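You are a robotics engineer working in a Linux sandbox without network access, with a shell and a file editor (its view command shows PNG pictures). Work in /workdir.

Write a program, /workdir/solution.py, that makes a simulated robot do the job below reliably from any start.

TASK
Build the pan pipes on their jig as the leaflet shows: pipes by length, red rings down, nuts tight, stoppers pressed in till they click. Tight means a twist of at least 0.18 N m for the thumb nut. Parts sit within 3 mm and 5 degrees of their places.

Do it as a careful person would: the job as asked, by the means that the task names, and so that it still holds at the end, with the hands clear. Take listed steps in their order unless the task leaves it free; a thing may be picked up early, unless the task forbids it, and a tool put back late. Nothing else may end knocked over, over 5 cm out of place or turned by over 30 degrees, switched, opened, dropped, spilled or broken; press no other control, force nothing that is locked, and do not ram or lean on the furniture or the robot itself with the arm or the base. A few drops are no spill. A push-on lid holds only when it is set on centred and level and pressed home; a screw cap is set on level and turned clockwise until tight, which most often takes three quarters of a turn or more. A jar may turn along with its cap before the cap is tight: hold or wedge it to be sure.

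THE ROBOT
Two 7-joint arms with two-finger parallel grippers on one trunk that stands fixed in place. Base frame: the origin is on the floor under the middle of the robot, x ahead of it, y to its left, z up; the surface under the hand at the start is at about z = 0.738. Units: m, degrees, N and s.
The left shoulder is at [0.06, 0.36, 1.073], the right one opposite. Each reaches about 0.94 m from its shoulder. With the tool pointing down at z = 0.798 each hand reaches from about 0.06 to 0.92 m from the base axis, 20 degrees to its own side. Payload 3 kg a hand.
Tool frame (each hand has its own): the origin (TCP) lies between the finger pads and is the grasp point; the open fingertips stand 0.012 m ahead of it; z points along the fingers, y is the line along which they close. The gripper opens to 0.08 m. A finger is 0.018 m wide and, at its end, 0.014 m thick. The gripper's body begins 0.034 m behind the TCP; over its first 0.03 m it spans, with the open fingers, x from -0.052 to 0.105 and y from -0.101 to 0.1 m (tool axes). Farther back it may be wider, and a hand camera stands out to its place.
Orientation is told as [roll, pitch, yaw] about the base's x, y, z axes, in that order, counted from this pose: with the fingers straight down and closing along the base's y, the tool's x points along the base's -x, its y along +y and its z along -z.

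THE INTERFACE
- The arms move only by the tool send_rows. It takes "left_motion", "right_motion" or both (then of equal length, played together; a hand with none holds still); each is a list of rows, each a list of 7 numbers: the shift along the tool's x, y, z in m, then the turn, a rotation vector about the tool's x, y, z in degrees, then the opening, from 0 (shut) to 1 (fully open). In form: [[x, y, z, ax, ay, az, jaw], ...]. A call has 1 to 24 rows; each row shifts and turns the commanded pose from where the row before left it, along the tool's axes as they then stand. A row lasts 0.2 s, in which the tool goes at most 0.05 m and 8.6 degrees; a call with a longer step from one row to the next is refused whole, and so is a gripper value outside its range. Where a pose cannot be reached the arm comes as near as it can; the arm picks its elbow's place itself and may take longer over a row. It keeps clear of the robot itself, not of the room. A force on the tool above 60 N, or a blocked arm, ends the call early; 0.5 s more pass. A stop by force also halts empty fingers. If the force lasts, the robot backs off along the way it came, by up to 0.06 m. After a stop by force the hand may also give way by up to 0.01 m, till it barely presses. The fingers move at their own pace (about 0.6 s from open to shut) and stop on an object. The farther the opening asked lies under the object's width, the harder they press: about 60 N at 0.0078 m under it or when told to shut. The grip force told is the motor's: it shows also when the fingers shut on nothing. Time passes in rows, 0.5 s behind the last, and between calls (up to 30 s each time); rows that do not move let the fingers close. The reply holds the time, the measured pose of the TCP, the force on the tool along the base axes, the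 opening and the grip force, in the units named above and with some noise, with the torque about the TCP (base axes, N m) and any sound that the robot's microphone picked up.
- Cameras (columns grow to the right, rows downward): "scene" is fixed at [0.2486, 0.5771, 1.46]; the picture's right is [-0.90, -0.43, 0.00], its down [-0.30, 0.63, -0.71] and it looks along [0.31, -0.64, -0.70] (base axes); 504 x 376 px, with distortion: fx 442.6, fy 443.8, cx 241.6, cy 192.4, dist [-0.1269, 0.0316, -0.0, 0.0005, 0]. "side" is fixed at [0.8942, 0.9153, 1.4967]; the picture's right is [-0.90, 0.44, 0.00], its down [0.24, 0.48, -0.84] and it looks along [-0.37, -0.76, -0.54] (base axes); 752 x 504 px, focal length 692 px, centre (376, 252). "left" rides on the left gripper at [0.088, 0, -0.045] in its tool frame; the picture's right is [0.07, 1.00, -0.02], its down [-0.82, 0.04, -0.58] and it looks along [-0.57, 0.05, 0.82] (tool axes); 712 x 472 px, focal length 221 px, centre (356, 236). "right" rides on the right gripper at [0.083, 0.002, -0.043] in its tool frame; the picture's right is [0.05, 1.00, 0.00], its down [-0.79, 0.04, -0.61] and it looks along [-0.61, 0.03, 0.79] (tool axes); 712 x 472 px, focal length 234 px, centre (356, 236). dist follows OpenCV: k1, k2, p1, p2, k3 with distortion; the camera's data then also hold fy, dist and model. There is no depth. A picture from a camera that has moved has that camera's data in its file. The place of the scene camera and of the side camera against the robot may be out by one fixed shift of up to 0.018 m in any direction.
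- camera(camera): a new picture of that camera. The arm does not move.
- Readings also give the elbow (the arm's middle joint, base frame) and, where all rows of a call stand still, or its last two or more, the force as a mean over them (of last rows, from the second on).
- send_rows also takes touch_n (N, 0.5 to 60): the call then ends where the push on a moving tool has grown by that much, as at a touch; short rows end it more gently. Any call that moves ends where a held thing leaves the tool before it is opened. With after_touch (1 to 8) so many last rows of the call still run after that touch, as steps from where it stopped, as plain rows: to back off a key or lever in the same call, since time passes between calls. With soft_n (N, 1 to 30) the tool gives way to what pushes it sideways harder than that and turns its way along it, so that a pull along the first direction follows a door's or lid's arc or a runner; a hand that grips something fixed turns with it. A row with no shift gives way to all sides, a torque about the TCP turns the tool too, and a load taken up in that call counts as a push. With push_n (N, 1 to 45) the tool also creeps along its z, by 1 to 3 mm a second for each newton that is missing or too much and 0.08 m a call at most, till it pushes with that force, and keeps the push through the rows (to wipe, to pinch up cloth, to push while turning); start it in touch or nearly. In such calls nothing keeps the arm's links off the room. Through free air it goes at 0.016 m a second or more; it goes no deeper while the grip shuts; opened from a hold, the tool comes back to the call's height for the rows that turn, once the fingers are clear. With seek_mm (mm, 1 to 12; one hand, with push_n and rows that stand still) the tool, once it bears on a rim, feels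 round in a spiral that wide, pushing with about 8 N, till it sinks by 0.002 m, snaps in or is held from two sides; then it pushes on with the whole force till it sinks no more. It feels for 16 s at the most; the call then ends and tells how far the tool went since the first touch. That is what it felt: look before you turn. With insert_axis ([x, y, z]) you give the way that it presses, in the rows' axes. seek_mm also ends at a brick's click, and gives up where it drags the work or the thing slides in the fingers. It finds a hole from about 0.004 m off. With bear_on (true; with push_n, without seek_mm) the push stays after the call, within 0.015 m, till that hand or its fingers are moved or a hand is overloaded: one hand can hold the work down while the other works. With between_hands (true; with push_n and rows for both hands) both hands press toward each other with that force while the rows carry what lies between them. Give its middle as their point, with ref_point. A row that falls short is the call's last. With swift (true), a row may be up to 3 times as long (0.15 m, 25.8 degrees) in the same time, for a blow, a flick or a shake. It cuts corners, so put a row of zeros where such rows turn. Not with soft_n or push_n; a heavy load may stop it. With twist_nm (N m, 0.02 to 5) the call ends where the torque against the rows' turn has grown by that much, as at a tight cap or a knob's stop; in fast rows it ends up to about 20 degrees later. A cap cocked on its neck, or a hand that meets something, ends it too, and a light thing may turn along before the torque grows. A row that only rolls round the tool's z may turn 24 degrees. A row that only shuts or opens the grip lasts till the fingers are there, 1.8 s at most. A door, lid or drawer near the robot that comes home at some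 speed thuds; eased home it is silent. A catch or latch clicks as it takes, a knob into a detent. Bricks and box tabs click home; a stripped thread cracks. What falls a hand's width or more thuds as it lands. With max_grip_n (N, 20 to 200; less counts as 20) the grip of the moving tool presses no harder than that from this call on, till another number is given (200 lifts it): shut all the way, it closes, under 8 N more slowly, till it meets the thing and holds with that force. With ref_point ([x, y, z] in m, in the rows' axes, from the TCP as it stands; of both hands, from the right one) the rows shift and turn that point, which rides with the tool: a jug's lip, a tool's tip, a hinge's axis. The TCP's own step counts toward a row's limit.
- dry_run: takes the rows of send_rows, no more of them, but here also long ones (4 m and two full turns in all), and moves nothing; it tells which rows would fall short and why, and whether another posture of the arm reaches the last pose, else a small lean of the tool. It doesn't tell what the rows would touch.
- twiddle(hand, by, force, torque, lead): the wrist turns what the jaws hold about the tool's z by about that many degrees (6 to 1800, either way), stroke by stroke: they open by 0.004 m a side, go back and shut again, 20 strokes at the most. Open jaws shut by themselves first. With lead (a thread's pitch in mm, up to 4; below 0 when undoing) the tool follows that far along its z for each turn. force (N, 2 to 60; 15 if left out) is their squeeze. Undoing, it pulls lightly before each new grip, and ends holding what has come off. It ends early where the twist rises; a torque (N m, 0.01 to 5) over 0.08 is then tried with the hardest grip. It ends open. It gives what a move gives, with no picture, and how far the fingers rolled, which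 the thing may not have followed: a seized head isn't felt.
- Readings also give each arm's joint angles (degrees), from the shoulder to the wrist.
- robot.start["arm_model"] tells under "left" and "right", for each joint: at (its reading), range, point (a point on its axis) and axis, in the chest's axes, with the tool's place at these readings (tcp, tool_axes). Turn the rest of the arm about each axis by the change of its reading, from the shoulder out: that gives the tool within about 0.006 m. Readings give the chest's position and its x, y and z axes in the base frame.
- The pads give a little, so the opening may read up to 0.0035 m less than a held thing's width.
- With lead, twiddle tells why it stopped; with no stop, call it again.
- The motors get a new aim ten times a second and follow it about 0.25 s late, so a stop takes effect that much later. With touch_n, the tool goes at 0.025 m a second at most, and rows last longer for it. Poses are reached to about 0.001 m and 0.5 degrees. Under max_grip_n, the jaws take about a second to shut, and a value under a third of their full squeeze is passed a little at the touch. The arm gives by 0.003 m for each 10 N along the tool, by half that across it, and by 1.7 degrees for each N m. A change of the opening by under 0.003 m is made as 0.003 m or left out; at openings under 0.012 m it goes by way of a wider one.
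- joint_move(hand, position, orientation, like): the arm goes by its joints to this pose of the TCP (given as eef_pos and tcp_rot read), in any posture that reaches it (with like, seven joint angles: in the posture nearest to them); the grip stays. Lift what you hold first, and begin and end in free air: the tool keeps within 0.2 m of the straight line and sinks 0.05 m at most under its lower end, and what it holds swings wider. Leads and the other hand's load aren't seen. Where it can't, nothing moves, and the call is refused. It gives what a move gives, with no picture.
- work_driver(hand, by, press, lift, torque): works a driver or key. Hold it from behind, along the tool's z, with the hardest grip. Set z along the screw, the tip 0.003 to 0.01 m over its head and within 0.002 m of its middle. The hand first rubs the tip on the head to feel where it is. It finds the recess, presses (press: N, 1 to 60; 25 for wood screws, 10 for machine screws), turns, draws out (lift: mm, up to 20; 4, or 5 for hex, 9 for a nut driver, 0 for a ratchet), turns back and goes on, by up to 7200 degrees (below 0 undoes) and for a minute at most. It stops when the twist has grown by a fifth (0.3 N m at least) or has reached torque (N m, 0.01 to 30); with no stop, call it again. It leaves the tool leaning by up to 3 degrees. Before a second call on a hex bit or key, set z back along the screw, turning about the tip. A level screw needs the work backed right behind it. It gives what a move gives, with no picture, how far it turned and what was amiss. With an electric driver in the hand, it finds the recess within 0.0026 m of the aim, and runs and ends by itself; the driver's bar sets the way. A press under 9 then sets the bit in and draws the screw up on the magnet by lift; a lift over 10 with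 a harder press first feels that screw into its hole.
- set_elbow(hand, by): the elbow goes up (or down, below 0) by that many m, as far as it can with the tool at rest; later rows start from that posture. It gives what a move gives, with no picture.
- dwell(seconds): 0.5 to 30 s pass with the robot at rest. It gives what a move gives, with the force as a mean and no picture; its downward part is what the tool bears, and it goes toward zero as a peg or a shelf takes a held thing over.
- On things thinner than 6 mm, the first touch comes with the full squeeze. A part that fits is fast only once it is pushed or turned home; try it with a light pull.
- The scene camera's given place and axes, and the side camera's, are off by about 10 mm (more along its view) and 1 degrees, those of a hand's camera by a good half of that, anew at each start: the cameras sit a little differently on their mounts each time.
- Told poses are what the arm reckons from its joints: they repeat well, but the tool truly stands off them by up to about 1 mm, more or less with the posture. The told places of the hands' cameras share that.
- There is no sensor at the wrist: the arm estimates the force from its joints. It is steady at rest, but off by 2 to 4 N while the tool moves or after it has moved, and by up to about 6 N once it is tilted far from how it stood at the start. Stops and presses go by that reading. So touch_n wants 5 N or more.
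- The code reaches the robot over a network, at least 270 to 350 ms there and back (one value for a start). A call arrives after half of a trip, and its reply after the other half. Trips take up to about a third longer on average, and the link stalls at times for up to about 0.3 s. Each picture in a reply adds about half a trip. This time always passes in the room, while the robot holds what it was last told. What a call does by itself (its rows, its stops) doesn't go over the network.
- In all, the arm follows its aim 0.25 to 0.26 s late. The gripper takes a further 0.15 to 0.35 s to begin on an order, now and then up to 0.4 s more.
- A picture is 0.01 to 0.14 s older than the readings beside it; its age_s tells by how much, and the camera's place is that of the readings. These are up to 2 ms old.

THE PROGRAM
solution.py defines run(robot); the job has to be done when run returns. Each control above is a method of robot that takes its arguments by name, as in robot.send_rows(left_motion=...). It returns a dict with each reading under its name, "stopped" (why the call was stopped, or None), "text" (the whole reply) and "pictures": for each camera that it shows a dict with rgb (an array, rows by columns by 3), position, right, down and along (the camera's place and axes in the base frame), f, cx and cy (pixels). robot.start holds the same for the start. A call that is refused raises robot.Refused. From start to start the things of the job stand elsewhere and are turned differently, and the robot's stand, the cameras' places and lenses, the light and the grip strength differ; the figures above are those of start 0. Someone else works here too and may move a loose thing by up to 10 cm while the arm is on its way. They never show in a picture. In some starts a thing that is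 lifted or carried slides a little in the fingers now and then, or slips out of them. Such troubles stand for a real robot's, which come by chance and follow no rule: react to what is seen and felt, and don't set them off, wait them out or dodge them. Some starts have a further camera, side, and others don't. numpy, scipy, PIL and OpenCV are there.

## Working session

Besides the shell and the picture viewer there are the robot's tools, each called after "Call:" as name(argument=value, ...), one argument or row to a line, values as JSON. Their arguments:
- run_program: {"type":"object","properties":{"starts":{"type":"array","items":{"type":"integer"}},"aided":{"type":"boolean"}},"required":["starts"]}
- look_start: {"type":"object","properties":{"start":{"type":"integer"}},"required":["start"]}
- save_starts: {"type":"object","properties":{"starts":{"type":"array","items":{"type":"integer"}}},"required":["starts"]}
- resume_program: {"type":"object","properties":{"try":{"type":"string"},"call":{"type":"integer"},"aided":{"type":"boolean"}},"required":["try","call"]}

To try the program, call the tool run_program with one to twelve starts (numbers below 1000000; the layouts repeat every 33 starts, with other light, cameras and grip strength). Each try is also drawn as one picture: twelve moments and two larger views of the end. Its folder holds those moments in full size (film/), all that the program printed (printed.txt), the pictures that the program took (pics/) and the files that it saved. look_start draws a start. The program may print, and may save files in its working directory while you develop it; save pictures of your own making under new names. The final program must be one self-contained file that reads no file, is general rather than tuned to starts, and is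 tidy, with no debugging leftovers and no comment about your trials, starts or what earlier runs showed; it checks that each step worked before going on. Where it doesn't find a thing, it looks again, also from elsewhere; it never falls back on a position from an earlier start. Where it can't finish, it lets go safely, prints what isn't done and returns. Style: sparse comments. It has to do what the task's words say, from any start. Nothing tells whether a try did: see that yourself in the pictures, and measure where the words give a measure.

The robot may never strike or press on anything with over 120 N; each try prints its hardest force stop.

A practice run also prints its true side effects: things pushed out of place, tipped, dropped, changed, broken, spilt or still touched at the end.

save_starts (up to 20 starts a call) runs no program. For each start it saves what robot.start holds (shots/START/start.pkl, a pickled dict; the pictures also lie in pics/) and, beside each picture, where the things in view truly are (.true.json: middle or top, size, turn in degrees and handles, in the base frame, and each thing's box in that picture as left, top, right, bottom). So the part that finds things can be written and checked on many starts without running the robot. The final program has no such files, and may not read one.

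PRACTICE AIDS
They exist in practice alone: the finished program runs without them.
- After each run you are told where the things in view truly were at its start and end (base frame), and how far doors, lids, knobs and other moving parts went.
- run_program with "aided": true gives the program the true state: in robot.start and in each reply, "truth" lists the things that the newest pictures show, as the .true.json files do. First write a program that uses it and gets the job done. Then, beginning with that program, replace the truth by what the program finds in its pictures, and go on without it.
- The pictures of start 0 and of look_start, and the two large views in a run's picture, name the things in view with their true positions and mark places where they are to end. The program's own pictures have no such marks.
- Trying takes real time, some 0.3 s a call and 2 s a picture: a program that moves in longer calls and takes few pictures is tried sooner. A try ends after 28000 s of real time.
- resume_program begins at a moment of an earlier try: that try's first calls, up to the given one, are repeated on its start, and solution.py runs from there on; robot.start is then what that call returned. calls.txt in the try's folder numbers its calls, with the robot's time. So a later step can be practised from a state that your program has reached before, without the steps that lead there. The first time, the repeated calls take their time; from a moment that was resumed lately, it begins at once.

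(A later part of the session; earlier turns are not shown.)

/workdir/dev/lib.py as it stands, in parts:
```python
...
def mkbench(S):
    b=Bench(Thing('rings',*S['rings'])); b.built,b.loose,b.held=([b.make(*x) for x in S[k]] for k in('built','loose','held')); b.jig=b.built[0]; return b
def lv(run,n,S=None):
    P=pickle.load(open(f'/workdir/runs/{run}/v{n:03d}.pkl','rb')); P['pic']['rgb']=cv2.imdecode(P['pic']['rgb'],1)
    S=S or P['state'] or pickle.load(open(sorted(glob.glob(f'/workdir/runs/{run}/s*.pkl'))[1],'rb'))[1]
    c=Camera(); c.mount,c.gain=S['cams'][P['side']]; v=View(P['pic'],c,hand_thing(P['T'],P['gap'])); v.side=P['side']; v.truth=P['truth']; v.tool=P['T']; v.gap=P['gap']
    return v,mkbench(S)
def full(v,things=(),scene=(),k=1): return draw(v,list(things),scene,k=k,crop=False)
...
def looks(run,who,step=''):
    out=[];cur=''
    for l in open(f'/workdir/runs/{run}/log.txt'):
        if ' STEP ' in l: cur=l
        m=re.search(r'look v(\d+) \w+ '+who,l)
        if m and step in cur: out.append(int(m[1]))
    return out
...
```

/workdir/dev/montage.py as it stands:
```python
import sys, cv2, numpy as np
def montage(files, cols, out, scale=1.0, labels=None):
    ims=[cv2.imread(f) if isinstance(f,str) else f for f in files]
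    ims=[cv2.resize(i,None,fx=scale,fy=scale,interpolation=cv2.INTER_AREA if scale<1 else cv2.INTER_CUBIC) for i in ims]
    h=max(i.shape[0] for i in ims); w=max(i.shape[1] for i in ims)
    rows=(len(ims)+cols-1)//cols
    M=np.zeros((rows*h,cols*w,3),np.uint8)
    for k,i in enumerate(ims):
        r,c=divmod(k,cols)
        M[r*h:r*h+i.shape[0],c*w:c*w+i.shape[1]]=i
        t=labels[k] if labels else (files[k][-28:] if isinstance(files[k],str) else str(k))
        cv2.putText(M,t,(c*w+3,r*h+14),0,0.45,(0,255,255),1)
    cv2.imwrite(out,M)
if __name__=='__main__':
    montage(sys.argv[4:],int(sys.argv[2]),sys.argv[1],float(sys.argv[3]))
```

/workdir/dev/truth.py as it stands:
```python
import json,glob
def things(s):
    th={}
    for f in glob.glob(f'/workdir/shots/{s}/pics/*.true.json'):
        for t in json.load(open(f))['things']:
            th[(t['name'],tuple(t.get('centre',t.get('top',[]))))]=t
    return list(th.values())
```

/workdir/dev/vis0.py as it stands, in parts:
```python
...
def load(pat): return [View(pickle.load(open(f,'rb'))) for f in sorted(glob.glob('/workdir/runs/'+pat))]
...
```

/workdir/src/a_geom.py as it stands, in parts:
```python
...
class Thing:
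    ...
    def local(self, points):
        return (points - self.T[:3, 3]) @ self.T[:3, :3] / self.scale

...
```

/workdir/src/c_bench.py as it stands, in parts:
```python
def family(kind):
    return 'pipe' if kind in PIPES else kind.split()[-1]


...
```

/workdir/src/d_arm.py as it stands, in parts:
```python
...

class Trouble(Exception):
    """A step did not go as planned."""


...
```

```bash
cd /workdir; cat src/z_debug.py dev/build.py dev/lib.py dev/sm dev/lg dev/lf; ls
```

```text
import pickle as _pk, time as _tm, base64 as _b64, traceback as _tb
np.set_printoptions(precision=2, suppress=True, linewidth=200)
cv2.setNumThreads(1)
_D = dict(n=0, calls=0, job=None, t=0, t0=_tm.time(), truth={})
def _log(*a): print('%6.1f #%d' % (_D['t'], _D['calls']), *a, file=open('log.txt', 'a'))
def _p(T): return '[%.1f %.1f %.1f | %.1f %.1f %.1f]' % (*T[:3, 3], *angles(T))
def _d(a, b): s = inv(a) @ b; return np.r_[s[:3, 3], Rotation.from_matrix(s[:3, :3]).as_rotvec(degrees=True)]
def _state(j):
    b = j.bench
    if not b: return None
    return dict(rings=(b.rings.T, b.scale), built=[(t.kind, t.T) for t in b.built], loose=[(t.kind, t.T) for t in b.loose],
                held=[(t.kind, t.T) for t in b.held], cams={a.side: (a.camera.mount, a.camera.gain) for a in j.arms},
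                parts={s.name: b.built.index(t) for s, t in j.parts.items() if t in b.built})
_DRY = 0
class _Robot:
    def __init__(s, r): s.r, s.start, s.Refused = r, r.start, r.Refused
    def __getattr__(s, name):
        def call(**k):
            R = getattr(s.r, name)(**k); _D['calls'] += 1; _D['t'] = R.get('time', _D['t'])
            if name == 'dry_run':
                _D['calls'] -= _DRY
                if 'short' in R['text']: _log('  DRY', R['text'][:170].replace('\n', ' '))
            elif name == 'camera':
                _D['pic'] = R['pictures'][k['camera']]; _D['tr'] = R.get('truth')
            else:
                h = 'left' if 'left_motion' in k or k.get('hand') == 'left' else 'right'; rows = k.get(h + '_motion', [])
                _log('   .', h[0], len(rows), {a: b for a, b in k.items() if 'motion' not in a} or '', np.array(R[h + '_eef_pos']) * 1000, R[h + '_tcp_rot'][::-1],
                     'F', R[h + '_ft_force'], 'Tz', R[h + '_ft_torque'][2], 'gap %.1f' % (R[h + '_finger_gap'] * 1000), R[h + '_grasp_force'],
                     (R['stopped'] or '')[11:75], R.get('heard') or '', [l[:260] for l in R['text'].split('\n') if 'short' in l or 'reach' in l] or '')
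            return R
        return call
def _wrap(cls, name, before=None, after=None):
    f = getattr(cls, name)
    def g(s, *a, **k):
        m = before(s, *a, **k) if before else None
        r = f(s, *a, **k)
        if after: after(s, m, r, *a, **k)
        return r
    setattr(cls, name, g)
def _look(arm, m, v):
    P = dict(_D['pic']); P['rgb'] = cv2.imencode('.png', v.rgb)[1]
    _pk.dump(dict(pic=P, side=arm.side, T=arm.T, gap=arm.gap, state=_state(_D['job']), truth=_D['tr'], call=_D['calls']), open('v%03d.pkl' % _D['n'], 'wb'))
    v.n = _D['n']; _log('  look v%03d' % _D['n'], arm.side, _tb.extract_stack()[-3].name); _D['n'] += 1
_wrap(Arm, 'look', None, _look)
def _true(t):
    L = _D.get('tr') or []; L = L['things'] if isinstance(L, dict) else L
    e = sorted((t.middle - np.array(x['centre']) * 1000 for x in L if 'centre' in x), key=norm)
    return 'err %s' % e[0] if e and norm(e[0]) < 12 else ''
_wrap(Planner, 'plan', lambda s, *a: _tm.time(), lambda s, t, m, *a: _log(' PLAN %.0fs' % (_tm.time() - t), m and (m.arm.side, m.thing.kind, stance(m.thing), 'cost %.0f' % m.cost, 'at', s.bench.rings.local(m.thing.middle).round().tolist(), _p(m.thing.T @ m.hold), 'open %.1f' % m.opening, 'build' if m.rest is None else 'rest', _p(m.goal))))
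_wrap(Job, 'follow_load', lambda s, arm: arm.grasp, lambda s, g, r, arm: _log('  load moved', _d(inv(arm.grasp), inv(g)), 'tip', (arm.grasp - g)[:3, 3], 'score', np.array(_D['fits'][-2:]), _true(arm.load)))
_wrap(Bench, 'follow_work', lambda s, v: s.jig.T, lambda s, T, r, v: _log('  work moved', r, _d(T, s.jig.T), '%.2f' % _D['fits'][-1], _true(s.built[:3][-1])))
_wrap(Bench, 'follow_top', lambda s, p, x, v: p.T, lambda s, T, r, p, x, v: _log('  top moved', _d(T, p.T)[:3], '%.2f' % _D['fits'][-1]))
_wrap(Bench, 'check', None, lambda s, m, r, v: r and _log('  GONE', [(t.kind, s.rings.local(t.middle).round().tolist()) for t in r]))
_wrap(Bench, 'search', lambda s, *a, **k: list(s.loose), lambda s, m, r, *a, **k: _log('  search', [(t.kind, stance(t), s.rings.local(t.middle).round().tolist()) for t in s.loose if t not in m], 'missing', s.missing))
_wrap(Bench, 'is_seated', None, lambda s, m, r, t, v: _log('  seated' if r else '  NOT SEATED', t.kind, '%.2f' % _D['fits'][-1], _true(t)))
_wrap(Arm, 'descend', None, lambda s, m, r, g, *a: _log('  descend left %.1f' % r, 'off', (s.T - g)[:2, 3]))
_wrap(Job, 'pick', lambda s, mv: mv.thing.T, lambda s, T, r, mv: _log('  picked', r, r and _d(T, s.origin), 'gap %.1f of %.1f' % (mv.arm.gap, mv.width)))
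_wrap(Job, 'insert', None, lambda s, m, r, arm, g, seat: _log('  inserted', r, _d(aligned(arm, arm.T, s.target(seat)) @ arm.grasp, arm.load.T)))
_wrap(Arm, 'follow', None, lambda s, m, r, P, *a, **k: apart(P[-1], s.T, 3, 2) and _log('  MISSED', _p(P[-1]), _p(s.T), s.read('joint angles'), s.reply['text'][-300:].replace('\n', ' ')))
_wrap(Job, 'tour', None, lambda s, m, r, arm, rings: _log('  CAMERA', _d(np.eye(4), arm.camera.mount), 'rings', rings.T[:3, 3], '%.2f' % heading(rings.T[:3, 0]), '%.4f' % rings.scale))
_wrap(Arm, 'rub', None, lambda s, m, r, *a: _log('  rub'))
_wrap(Arm, 'push', None, lambda s, m, r, fl: _log('  pushed %.1f' % (r - fl - 6), s.snapped))
def _swing(arm):
    _, w, _ = arm.posture(arm.T); ax = unit(w[0] - arm.shoulder); e = arm.read('elbow') * 1000 - arm.shoulder
    return heading([e @ unit(UP - ax * ax[2]), e @ unit(np.cross(UP, ax))])
_wrap(Job, 'travel', None, lambda s, m, r, arm, *a, **k: abs(_swing(arm)) > 25 and _log('  SWING %.0f' % _swing(arm), arm.read('joint angles').round()))
_wrap(Arm, 'fold', lambda s, g: s.read('joint angles').round(), lambda s, m, r, g: _log('  fold', m, s.read('joint angles').round()))
_wrap(Arm, 'wrench', None, lambda s, m, r, a: _log('  wrench %.2f' % r))
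_fit = fit
def fit(*a, **k):
    r = _fit(*a, **k); _D['fits'] = _D.get('fits', [])[-3:] + [r]; return r
_cal = calibrate
def calibrate(*a):
    r = _cal(*a); _log('  rms %.2f' % r, len(a[0])); return r
class _Quit(BaseException): pass
_attempt = Job.attempt
def _att(s, name, step, errors):
    _log('STEP', name, 'real %.0fs' % (_tm.time() - _D['t0']))
    _pk.dump((name, _state(s)), open('s%04d.pkl' % _D['calls'], 'wb'))
    def g():
        try: return step()
        except Exception as e:
            _log('TROUBLE', repr(e), '' if isinstance(e, Trouble) else _tb.format_exc()); _D['bad'] = _D.get('bad', 0) + 1
            if _D['bad'] > _MAXBAD or not isinstance(e, errors): raise _Quit from None
            raise
    return _attempt(s, name, g, errors)
Job.attempt = _att
_steps = Job.steps
def _st(s):
    _D['job'] = s; L = list(_steps(s))
    if _RESUME:
        _D['calls'], (name, S) = _pk.loads(_b64.b64decode(_RESUME))
        b = s.bench = Bench(Thing('rings', *S['rings'])); s.planner = Planner(b, s.arms)
        b.built, b.loose = ([b.make(*x) for x in S[k]] for k in ('built', 'loose')); b.jig = b.built[0]
        for a in s.arms: a.camera.mount, a.camera.gain = S['cams'][a.side]
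        seats = {x.name: x for x in BAND_SEATS + NUT_SEATS + PIPE_SEATS + STOPPER_SEATS}
        s.parts = {seats[k]: b.built[i] for k, i in S['parts'].items()}
        L = L[[n for n, _ in L].index(name):]
    return L[:[n for n, _ in L].index(_STOP)] + L[-1:] if _STOP else L
Job.steps = _st
_run = run
def run(robot):
    try: _run(_Robot(robot))
    except _Quit: print('QUIT')
    _log('END real %.0fs' % (_tm.time() - _D['t0']))
# usage: build.py [final] [resume=TRY:CALL] [stop="step name"] [bad=N]
import sys,glob,pickle,base64
o=dict(a.split('=',1) if '=' in a else (a,1) for a in sys.argv[1:])
src='\n\n'.join(open(f).read() for f in sorted(glob.glob('/workdir/src/[a-y]_*.py')))
if 'final' not in o:
    r=''
    if 'resume' in o:
        t,c=o['resume'].split(':'); r=base64.b64encode(pickle.dumps((int(c),pickle.load(open(f'/workdir/runs/{t}/s{int(c):04d}.pkl','rb'))))).decode()
    src+=f"\n\n_RESUME={r!r}\n_STOP={o.get('stop')!r}\n_MAXBAD={int(o.get('bad',25))}\n"+open('/workdir/src/z_debug.py').read()
compile(src,'s','exec'); open('/workdir/solution.py','w').write(src); print(len(src.splitlines()),'lines')
import glob,pickle,time,sys,os
sys.path.insert(0,'/workdir/dev')
exec('\n\n'.join(open(f).read() for f in sorted(glob.glob('/workdir/src/[a-y]_*.py'))))
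from montage import montage
np.set_printoptions(precision=2,suppress=True,linewidth=170)
_FLIP=np.diag([-1.,1,-1,1])
def mkcam(cal=None):
    c=Camera()
    if cal is not None: c.mount=twist(np.r_[cal[:3]*1000,np.degrees(cal[3:6])])
    return c
def loadv(pat,cams):
    V=[]
    for f in sorted(glob.glob('/workdir/runs/'+pat)):
        P=pickle.load(open(f,'rb')); h='left' if '_left_' in f else 'right'; r=P['readings']
        T=pose(np.array(r[h+'_eef_pos'])*1000,*r[h+'_tcp_rot'][::-1])@_FLIP
        v=View(P,cams[h],hand_thing(T,r[h+'_finger_gap']*1000)); v.side=h; v.name=os.path.basename(f)[:-4]; v.truth=P.get('truth'); V.append(v)
    return V
def bgr(a): return np.ascontiguousarray(np.clip(a,0,255).astype(np.uint8)[...,::-1])
def draw(v,things,scene=(),k=3,m=25,crop=True,size=None):
    g=v.camera.gain if v.camera.gain is not None else 1.2
    uv=np.vstack([Trace([t],v,list(scene)+list(things)).uv for t in things]+[np.zeros((0,2))])
    if size and len(uv): k=float(np.clip(size/(np.ptp(uv,axis=0).max()+14),.3,8)); m=int(7*k)
    im=cv2.resize(bgr(v.rgb*g*1.1),None,fx=k,fy=k,interpolation=cv2.INTER_CUBIC); uv=(uv+.5)*k-.5
    for u in uv: cv2.circle(im,tuple(int(round(x)) for x in u),1 if k>1.5 else 0,(255,255,0),-1)
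    if crop and len(uv):
        lo=np.maximum(uv.min(0).astype(int)-m,0); hi=uv.max(0).astype(int)+m; im=im[lo[1]:hi[1],lo[0]:hi[0]]
    elif crop: im=cv2.resize(im,(150,100))
    return cv2.rotate(im,cv2.ROTATE_180)
CAL5=pickle.load(open('/workdir/dev/cal5.pkl','rb')); FR=pickle.load(open('/workdir/dev/frames.pkl','rb'))
STARTS=[1,3,4,7,8,14,17,18,33,36,43,67]
def load5(st):
    cams={h:mkcam(CAL5[st,h]) for h in('left','right')}
    V=loadv(f'005_start{st}/p*.pkl',cams); c,u,s=FR[st]
    rings=Thing('rings',pose(np.array(c)*1000-[0,0,10.2*s],heading(u)),s)
    for h in cams:
        g=rings.world([(x,y,0) for x in range(-200,201,10) for y in range(-50,51,10)])
        cams[h].gain=128/np.median(np.vstack([sample(v.rgb,v.project(g[v.shows(g)])) for v in V if v.side==h and 'cal' in v.name]),0)
    return V,rings
def load0(pat):
    cams={h:mkcam(np.load(f'/workdir/dev/cal0_{h}.npy')) for h in('left','right')}
    C=loadv('004_start0/p0[01][02]*cal.pkl',cams)
    rings=Thing('rings',pose([603.2,-24.1,747.7],82.78)@pose([0,100,0]),.975)
    for h in cams:
        g=rings.world([(x,y,0) for x in range(-200,201,10) for y in range(-50,51,10)])
        cams[h].gain=128/np.median(np.vstack([sample(v.rgb,v.project(g[v.shows(g)])) for v in C if v.side==h]),0)
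    return loadv(pat,cams),rings
def drawm(v,things,scene=(),size=300):
    T=Trace(list(things),v,scene); uv=T.uv
    w=T.weight; T.weight=np.eye(len(uv)); sc=T.match()[0]
    k=float(np.clip(size/(np.ptp(uv,axis=0).max()+10),.3,10)); m=int(5*k)
    lo=np.maximum(uv.min(0).astype(int)-5,0); hi=uv.max(0).astype(int)+6
    im=cv2.resize(bgr(v.rgb*v.camera.gain*1.2)[lo[1]:hi[1],lo[0]:hi[0]],None,fx=k,fy=k,interpolation=cv2.INTER_CUBIC)
    for u,s in zip((uv-lo+.5)*k-.5,sc): cv2.circle(im,tuple(int(round(x)) for x in u),1,(255,255,0) if s>.5 else (0,255,255) if s>.25 else (255,0,255),-1)
    return cv2.rotate(im,cv2.ROTATE_180)
def mkbench(S):
    b=Bench(Thing('rings',*S['rings'])); b.built,b.loose,b.held=([b.make(*x) for x in S[k]] for k in('built','loose','held')); b.jig=b.built[0]; return b
def lv(run,n,S=None):
    P=pickle.load(open(f'/workdir/runs/{run}/v{n:03d}.pkl','rb')); P['pic']['rgb']=cv2.imdecode(P['pic']['rgb'],1)
    S=S or P['state'] or pickle.load(open(sorted(glob.glob(f'/workdir/runs/{run}/s*.pkl'))[1],'rb'))[1]
    c=Camera(); c.mount,c.gain=S['cams'][P['side']]; v=View(P['pic'],c,hand_thing(P['T'],P['gap'])); v.side=P['side']; v.truth=P['truth']; v.tool=P['T']; v.gap=P['gap']
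    return v,mkbench(S)
def full(v,things=(),scene=(),k=1): return draw(v,list(things),scene,k=k,crop=False)
import re
def looks(run,who,step=''):
    out=[];cur=''
    for l in open(f'/workdir/runs/{run}/log.txt'):
        if ' STEP ' in l: cur=l
        m=re.search(r'look v(\d+) \w+ '+who,l)
        if m and step in cur: out.append(int(m[1]))
    return out
def truths(v): return v.truth['things'] if isinstance(v.truth,dict) else v.truth
def crop(v,p,things=(),scene=(),r=45,k=3):
    c=v.project(np.array(p)[None])[0].astype(int)
    im=cv2.copyMakeBorder(cv2.rotate(full(v,things,scene,k=k),cv2.ROTATE_180),*[r*k]*4,cv2.BORDER_CONSTANT)
    return cv2.rotate(im[c[1]*k:(c[1]+2*r)*k,c[0]*k:(c[0]+2*r)*k],cv2.ROTATE_180)
#!/usr/bin/env python3
# sm RUN [fromcall] : one line per step
import sys,re
a=int(sys.argv[2]) if len(sys.argv)>2 else 0
cur=None;out=[]
for l in open(f'/workdir/runs/{sys.argv[1]}/log.txt'):
    w=l.split()
    if len(w)<3 or not w[1].startswith('#') or int(w[1][1:])<a: continue
    k=w[2]
    if k=='STEP': out.append(f"{w[1]} {float(w[0]):.0f}s "+' '.join(w[3:-2]).replace('the ','').replace('stopper of pipe','stop')+':')
    elif not out: continue
    elif k=='PLAN':
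        m=re.search(r"\('(\w)\w+', '([\w ]+)', (-?\d), 'cost (\d+)'.*'(build|rest)'",l); out[-1]+=f" [{m[1]}{m[3]} c{m[4]}"+('' if m[5]=='build' else ' rest '+m[2])+']' if m else ' [None]'
    elif k=='descend' and abs(float(w[4]))>1.5: out[-1]+=' d'+w[4]
    elif k=='TROUBLE': out[-1]+=' !'+l[l.index('(')+1:].strip()[:60]
    elif k in('GONE','MISSED'): out[-1]+=' '+k
    elif k=='NOT': out[-1]+=' UNSEATED'+re.search(r' (0\.\d\d)',l)[1]
    elif k=='seated': out[-1]+=' ok'+re.search(r' 0(\.\d\d)',l)[1]
    elif k in('picked','inserted') and w[3]=='False': out[-1]+=' no'+k[0]
    elif k=='work' and w[4]=='False': out[-1]+=' NOWORK'
    elif k=='look' and w[-1]=='look_at': out[-1]+='*'
    elif k=='.':
        for s in('snap','thud','crack','out of reach'):
            if s in l: out[-1]+=' <'+s+'>'
    elif k=='DRY': out[-1]+=' dry'
    elif k=='fold' and abs(float(re.findall(r'-?\d+\.',l[l.index('['):])[2]))>45: out[-1]+=' F'
    elif k=='rub': out[-1]+=' rub'
    elif k=='pushed': out[-1]+=' p'+w[3]+w[4][0]
    elif k=='SWING' and 'sw' not in out[-1][-7:]: out[-1]+=' sw'+w[3]
    elif k=='wrench': out[-1]+=' w'+w[3].replace('0.','.')
    elif k=='END': out.append(l.strip())
print('\n'.join(o[:330] for o in out))
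#!/bin/bash
# lg RUN FROMCALL TOCALL [all]
awk -v a=$2 -v b=$3 -v all=$4 '{n=substr($2,2)+0; if(n>=a&&n<=b&&(all!=""||$3!=".")) print}' /workdir/runs/$1/log.txt | tr -s ' ' | cut -c1-${W:-210}
#!/bin/bash
W=400 /workdir/dev/lg $1 $2 $3 a | sed -E 's/^ ?[0-9.]+ //; s/ Tz [-0-9.]+//; s/(\] \[[^]]*\] \[[^]]*\]) .*(right_|_force|angles).*/\1/; s/row [0-9]+ \([a-z]+ hand\):(.{12}).{1,40}/STOP\1/; s/hand out of reach, approached as far as the arm can//' | cut -c1-${4:-170}; echo
dev
pics
runs
shots
solution.py
src
start0
```

```bash
cd /workdir/runs; grep -H "slipped" */log.txt | sed -E 's/Trouble\(//; s/log.txt: *//' | cut -c1-110; cd ../dev; ./sm 019_start15 | cut -c1-200
```

```text
010_start14/111.2 #51 TROUBLE 'the post band slipped out of the fingers') 
011_start14/127.1 #51 TROUBLE 'the post band slipped out of the fingers') 
011_start14/475.7 #225 TROUBLE 'the nut slipped out of the fingers') 
014_start10/205.2 #89 TROUBLE 'the plain band slipped out of the fingers') 
018_start3/433.4 #227 TROUBLE 'the nut slipped out of the fingers') 
019_start11/1015.0 #527 TROUBLE 'the pipe 8 slipped out of the fingers') 
019_start4/1366.3 #715 TROUBLE 'the stopper slipped out of the fingers') 
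019_start6/134.2 #55 TROUBLE 'the post band slipped out of the fingers') 
019_start6/813.2 #417 TROUBLE 'the pipe 4 slipped out of the fingers') 
019_start6/1005.9 #520 TROUBLE 'the pipe 6 slipped out of the fingers') 
019_start7/138.4 #58 TROUBLE 'the post band slipped out of the fingers') 
019_start9/1683.2 #814 TROUBLE 'the stopper slipped out of the fingers') 
#0 0s find work:
#41 86s fit post band: [l1 c10] d4.5 rub ok.65
#70 172s fit plain band: [l1 c7] ok.71
#94 213s fit right nut: [l1 c5 rest pipe 4] [r1 c6 rest pipe 3] [r1 c16] d5.2 w-.02 w.00 w-.01 w-.07 w.02 w-.01 w-.01 w.00 w-.01 w-.02 w-.04 w-.01 w-.02 w.00 w.05 w-.01 w.01 w.01 w-.02 w-.04 w-.01 w-.
#506 886s fit left nut: [l1 c8] d5.3 w.09 w-.14 w.36
#624 1113s fit pipe 1: [r1 c9] sw-25 ok.59
#651 1166s fit pipe 2: [l1 c14] ok.60
#677 1217s fit pipe 3: [l1 c16] ok.64
#700 1259s fit pipe 4: [r1 c16] sw-48 ok.57
#727 1313s fit pipe 5: [r1 c11] F ok.57
#754 1367s fit pipe 6: [l1 c28] ok.66
#782 1424s fit pipe 7: [r1 c13] sw-35 ok.56
#809 1478s fit pipe 8: [l1 c3 rest pipe 8] [r1 c11] sw-29 ok.61
#864 1590s fit stop 1: [l1 c7] d2.1 <snap> p-0.9T
#901 1662s fit stop 2: [r0 c17] sw-48 d3.6 d2.2 <snap> p0.5T
#943 1747s fit stop 3: [l1 c20] d2.0 <snap> p-0.5T
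#977 1812s fit stop 4: [r0 c8 rest stopper] [r0 c13] sw-52 d3.5 F d1.9 <snap> p0.1T
#1036 1933s fit stop 5: [r0 c16 rest stopper] sw-26 [r0 c14] sw-25 d2.7 sw-41 d2.5 <snap> p0.6T
#1092 2056s fit stop 6: [l0 c17 rest stopper] d-1.6 [r0 c15] MISSED sw-49 d1.9 sw-31 d1.9 <snap> p0.1T
#1152 2193s fit stop 7: [l0 c18 rest stopper] sw25 [r0 c15] F sw-50 d2.9 sw-28 d1.8 <snap> p0.1T
#1214 2342s fit stop 8: [r0 c35 rest stopper] sw-48 [r0 c12] sw-46 d3.8 d2.3 <snap> p0.9T
#1267 2456s bring hands clear:
2464.3 #1270 END real 2795s
```

```bash
cd /workdir; ls dev | tr '\n' ' '; cat dev/t11.py dev/t8.py
```

```text
base0.py base1.py bench1.pkl bench14.pkl bench17.pkl bench18.pkl bench3.pkl bench33.pkl bench36.pkl bench4.pkl bench43.pkl bench67.pkl bench7.pkl bench8.pkl build.py cal0_left.npy cal0_right.npy cal5.pkl e1.py e2.py e3.py e30.py ed.py fake.py frames.pkl lf lg lib.py m.png montage.py nuts.py o1.txt o2.txt plot.py sm t1.py t10.py t11.py t12.py t13.py t14.py t15.py t16.py t2.py t20.py t21.py t22.py t23.py t24.py t3.py t30.py t31.py t32.py t33.py t4.py t5.py t6.py t7.py t8.py t8b.py t9.py truth.py vis0.py # initial search on recorded tours
from lib import *
from truth import things as TT
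cv2.setNumThreads(1)
NM={'cane pipe':'pipe','thumb nut':'nut','pipe stopper':'stopper','post band':'band','plain band':'band'}
def rep(name,st,B,t):
    err={}
    for x in TT(st):
        if x['name'] in NM: err[NM[x['name']]]=max(err.get(NM[x['name']],0),min([round(norm(l.middle-np.array(x['centre'])*1000)) for l in B.loose if family(l.kind)==NM[x['name']]] or [999]))
    print(name,'missing',B.missing,err,'%.0fs'%(time.time()-t),flush=True)
for a in sys.argv[1:]:
    if a.isdigit():
        st=int(a); V,r=load5(st); fit([r],V[2:9],(1,1,1,0,0,.3,.5)); B=Bench(r); U=[V[2],V[7],V[8],V[9],V[15],V[16],V[17]]
    else:
        st=int(a.split('start')[1]); U=[lv(a,n) for n in ((1,4,6,7,8,11,13,14) if a<'010' else (1,4,6,7,8,9,12,14,15,16))]; B=U[0][1]; B.loose=[]; U=[u[0] for u in U]
    t=time.time(); B.search(U); rep(a,st,B,t)
from lib import *
cv2.setNumThreads(1)
class R: start={f'{h}_{k}':v for h in('left','right') for k,v in(('eef_pos',[.5,0,1]),('tcp_rot',[0,0,0]),('finger_gap',.08))}
Arm.manages=lambda s,p:True
def bench(st):
    f=f'/workdir/dev/bench{st}.pkl'
    if not os.path.exists(f):
        V,r=load5(st); fit([r],V[2:9],(1,1,1,0,0,.3,.5)); B=Bench(r); B.search([V[2],V[7],V[8],V[9],V[15],V[16],V[17]])
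        pickle.dump((r.T,r.scale,[(t.kind,t.T) for t in B.loose]),open(f,'wb'))
    T,s,L=pickle.load(open(f,'rb')); return T,s,L
def play(T,s,L,M=np.eye(4)):
    B=Bench(Thing('rings',M@T,s)); B.loose=[B.make(k,M@t) for k,t in L]; A=[Arm(R,'right'),Arm(R,'left')]; P=Planner(B,A)
    for a in A: a.aim=parking(B.rings,a)
    J=B.jig.T; steps=[('post band',[0,0,32]),('plain band',[0,0,65.7]),('nut',[-130.7,0,77.4]),('nut',[130.7,0,77.4])]+[(k,[x,0,20.7]) for k,x in zip(PIPES,HOLES_X)]+[('stopper',[x,0,20.7+l-SHANK]) for l,x in zip(PIPES.values(),HOLES_X)]
    out=[]
    for i,(k,at) in enumerate(steps):
        seat=J@pose(np.array(at)*s); ign=[B.built[i-7]] if k=="stopper" else [B.built[1]] if k=="nut" else []; t0=time.time(); txt=''
        for n in range(5):
            m=P.plan(k,seat,*ign)
            if not m: txt+='NONE'; th=[t for t in B.loose if t.kind==k][0]; B.loose.remove(th); th.T=seat; B.built.append(th); break
            a=m.arm; a.aim=shifted(m.thing.T@m.hold,30*UP); B.loose.remove(m.thing); a.load=m.thing; a.grasp=inv(m.hold)
            try: nr=len(P.room(a).way_to(shifted(m.goal,UP*(66 if k in PIPES and m.rest is None else 30)),m.opening))
            except Trouble:
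                nr=-1; r=P.room(a); g=shifted(m.goal,UP*(66 if k in PIPES and m.rest is None else 30)); print('  NR',a.side,a.aim[:3,3],angles(a.aim),g[:3,3],angles(g),a.posture([a.aim,g])[0],list(r.gaps([a.aim,g],m.opening,r.points)))
                for h in ():
                    Q=between(at_level(a.aim,max(a.aim[2,3],g[2,3])+h),shifted(g,UP*h)); print('    ',a.posture(Q)[0].round(),np.round(list(r.gaps(Q,m.opening,r.points))))
            a.load=None; a.aim=m.goal; y,p,_=angles(m.goal)
            txt+=(m.thing.kind+':' if m.thing.kind!=k else '')+'%s%.0f/%.0f c%.0f'%(a.side[0].upper(),y,p,m.cost)+(' NOROUTE' if nr<0 else '')+('>' if m.rest is not None else '')
            if m.rest is None: m.thing.T=seat; B.built.append(m.thing); break
            m.thing.T=m.rest; B.loose.append(m.thing)
        out.append(txt+(' %.0fs'%(time.time()-t0) if time.time()-t0>4 else ''))
    return out
if __name__=='__main__':
  for st in map(int,sys.argv[1:]):
    T,s,L=bench(st); o=play(T,s,L); print(st,T[:2,3].round(),'rests',sum(x.count('>') for x in o),[(i,x) for i,x in enumerate(o) if 'NO' in x or max(map(int,re.findall(r' c(\d+)',x)))>22],flush=True)
```

```bash
cd /workdir/dev; cat > t40.py <<'E'
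from lib import *
for r in sorted(glob.glob('/workdir/runs/01[89]_*')):
    S=pickle.load(open(sorted(glob.glob(r+'/s*.pkl'))[1],'rb'))[1]; b=mkbench(S)
    f=lambda k:' '.join('%d,%d'%tuple(b.rings.local(t.middle)[:2]) for t in sorted(b.loose,key=lambda t:t.kind) if family(t.kind)==k)
    print(r[-7:],'P',f('pipe'),'| B',f('band'),'| N',f('nut'))
ims=[]
for run in ('019_start7','019_start6','019_start11'):
    L=looks(run,'look_at')[-10:]
    for n in L[:2]:
        v,b=lv(run,n); ims.append(full(v))
montage(ims,2,'m.png')
E
OMP_NUM_THREADS=1 python3 t40.py
```

```text
_start0 P 257,-160 258,-80 -243,-133 -345,-67 -300,-168 -240,-79 330,-146 292,-49 | B -151,81 168,74 | N -263,13 306,14
start10 P 240,-131 258,-75 324,-112 335,-55 -308,-131 -292,-60 -248,-129 -232,-93 | B -168,75 182,65 | N -200,-30 242,-35
start17 P -251,-63 249,-141 310,-154 -307,-53 253,-74 -244,-127 325,-48 -291,-136 | B -168,75 168,74 | N -261,-16 278,-38
_start2 P -236,-129 -303,-156 317,-136 240,-156 233,-65 -240,-78 295,-72 -303,-58 | B -144,71 163,84 | N 234,-10 -240,-39
_start3 P -317,-146 291,-125 232,-92 258,-136 -246,-132 313,-45 -240,-78 -343,-67 | B -193,75 168,74 | N -287,0 313,35
_start5 P 258,-158 326,-112 -240,-155 -329,-139 270,-76 -329,-54 -248,-55 -261,-59 | B -163,93 168,74 | N 280,-7 -305,-5
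start11 P -231,-137 251,-166 -331,-133 313,-110 329,-59 234,-64 -328,-57 -248,-62 | B -183,88 161,65 | N 287,-19 -297,31
start13 P -258,-162 292,-141 258,-62 -303,-151 256,-147 335,-65 -304,-78 -240,-78 | B -171,93 153,71 | N -235,-24 297,25
start15 P -234,-128 253,-135 -240,-78 252,-69 -330,-75 337,-127 -309,-160 332,-67 | B -164,83 180,80 | N 240,-21 -257,-21
_start4 P -252,-131 249,-138 -258,-63 -293,-127 300,-78 336,-136 261,-84 -315,-85 | B -188,88 183,86 | N -256,31 245,3
_start6 P 261,-162 -314,-118 297,-70 -259,-147 -240,-78 339,-131 -303,-75 250,-88 | B -174,91 157,94 | N 279,-18 -302,16
_start7 P 250,-145 -310,-122 330,-72 -237,-59 341,-125 -237,-140 249,-67 -296,-46 | B -168,75 163,65 | N -258,5 249,-22
_start8 P 228,-135 -303,-169 319,-117 -297,-88 -251,-131 239,-78 325,-53 -242,-61 | B -167,75 168,74 | N 184,-33 -272,-45
_start9 P -258,-152 -301,-65 -253,-59 262,-159 299,-128 -318,-120 330,-46 248,-64 | B -163,83 167,74 | N 242,35 -209,128
```

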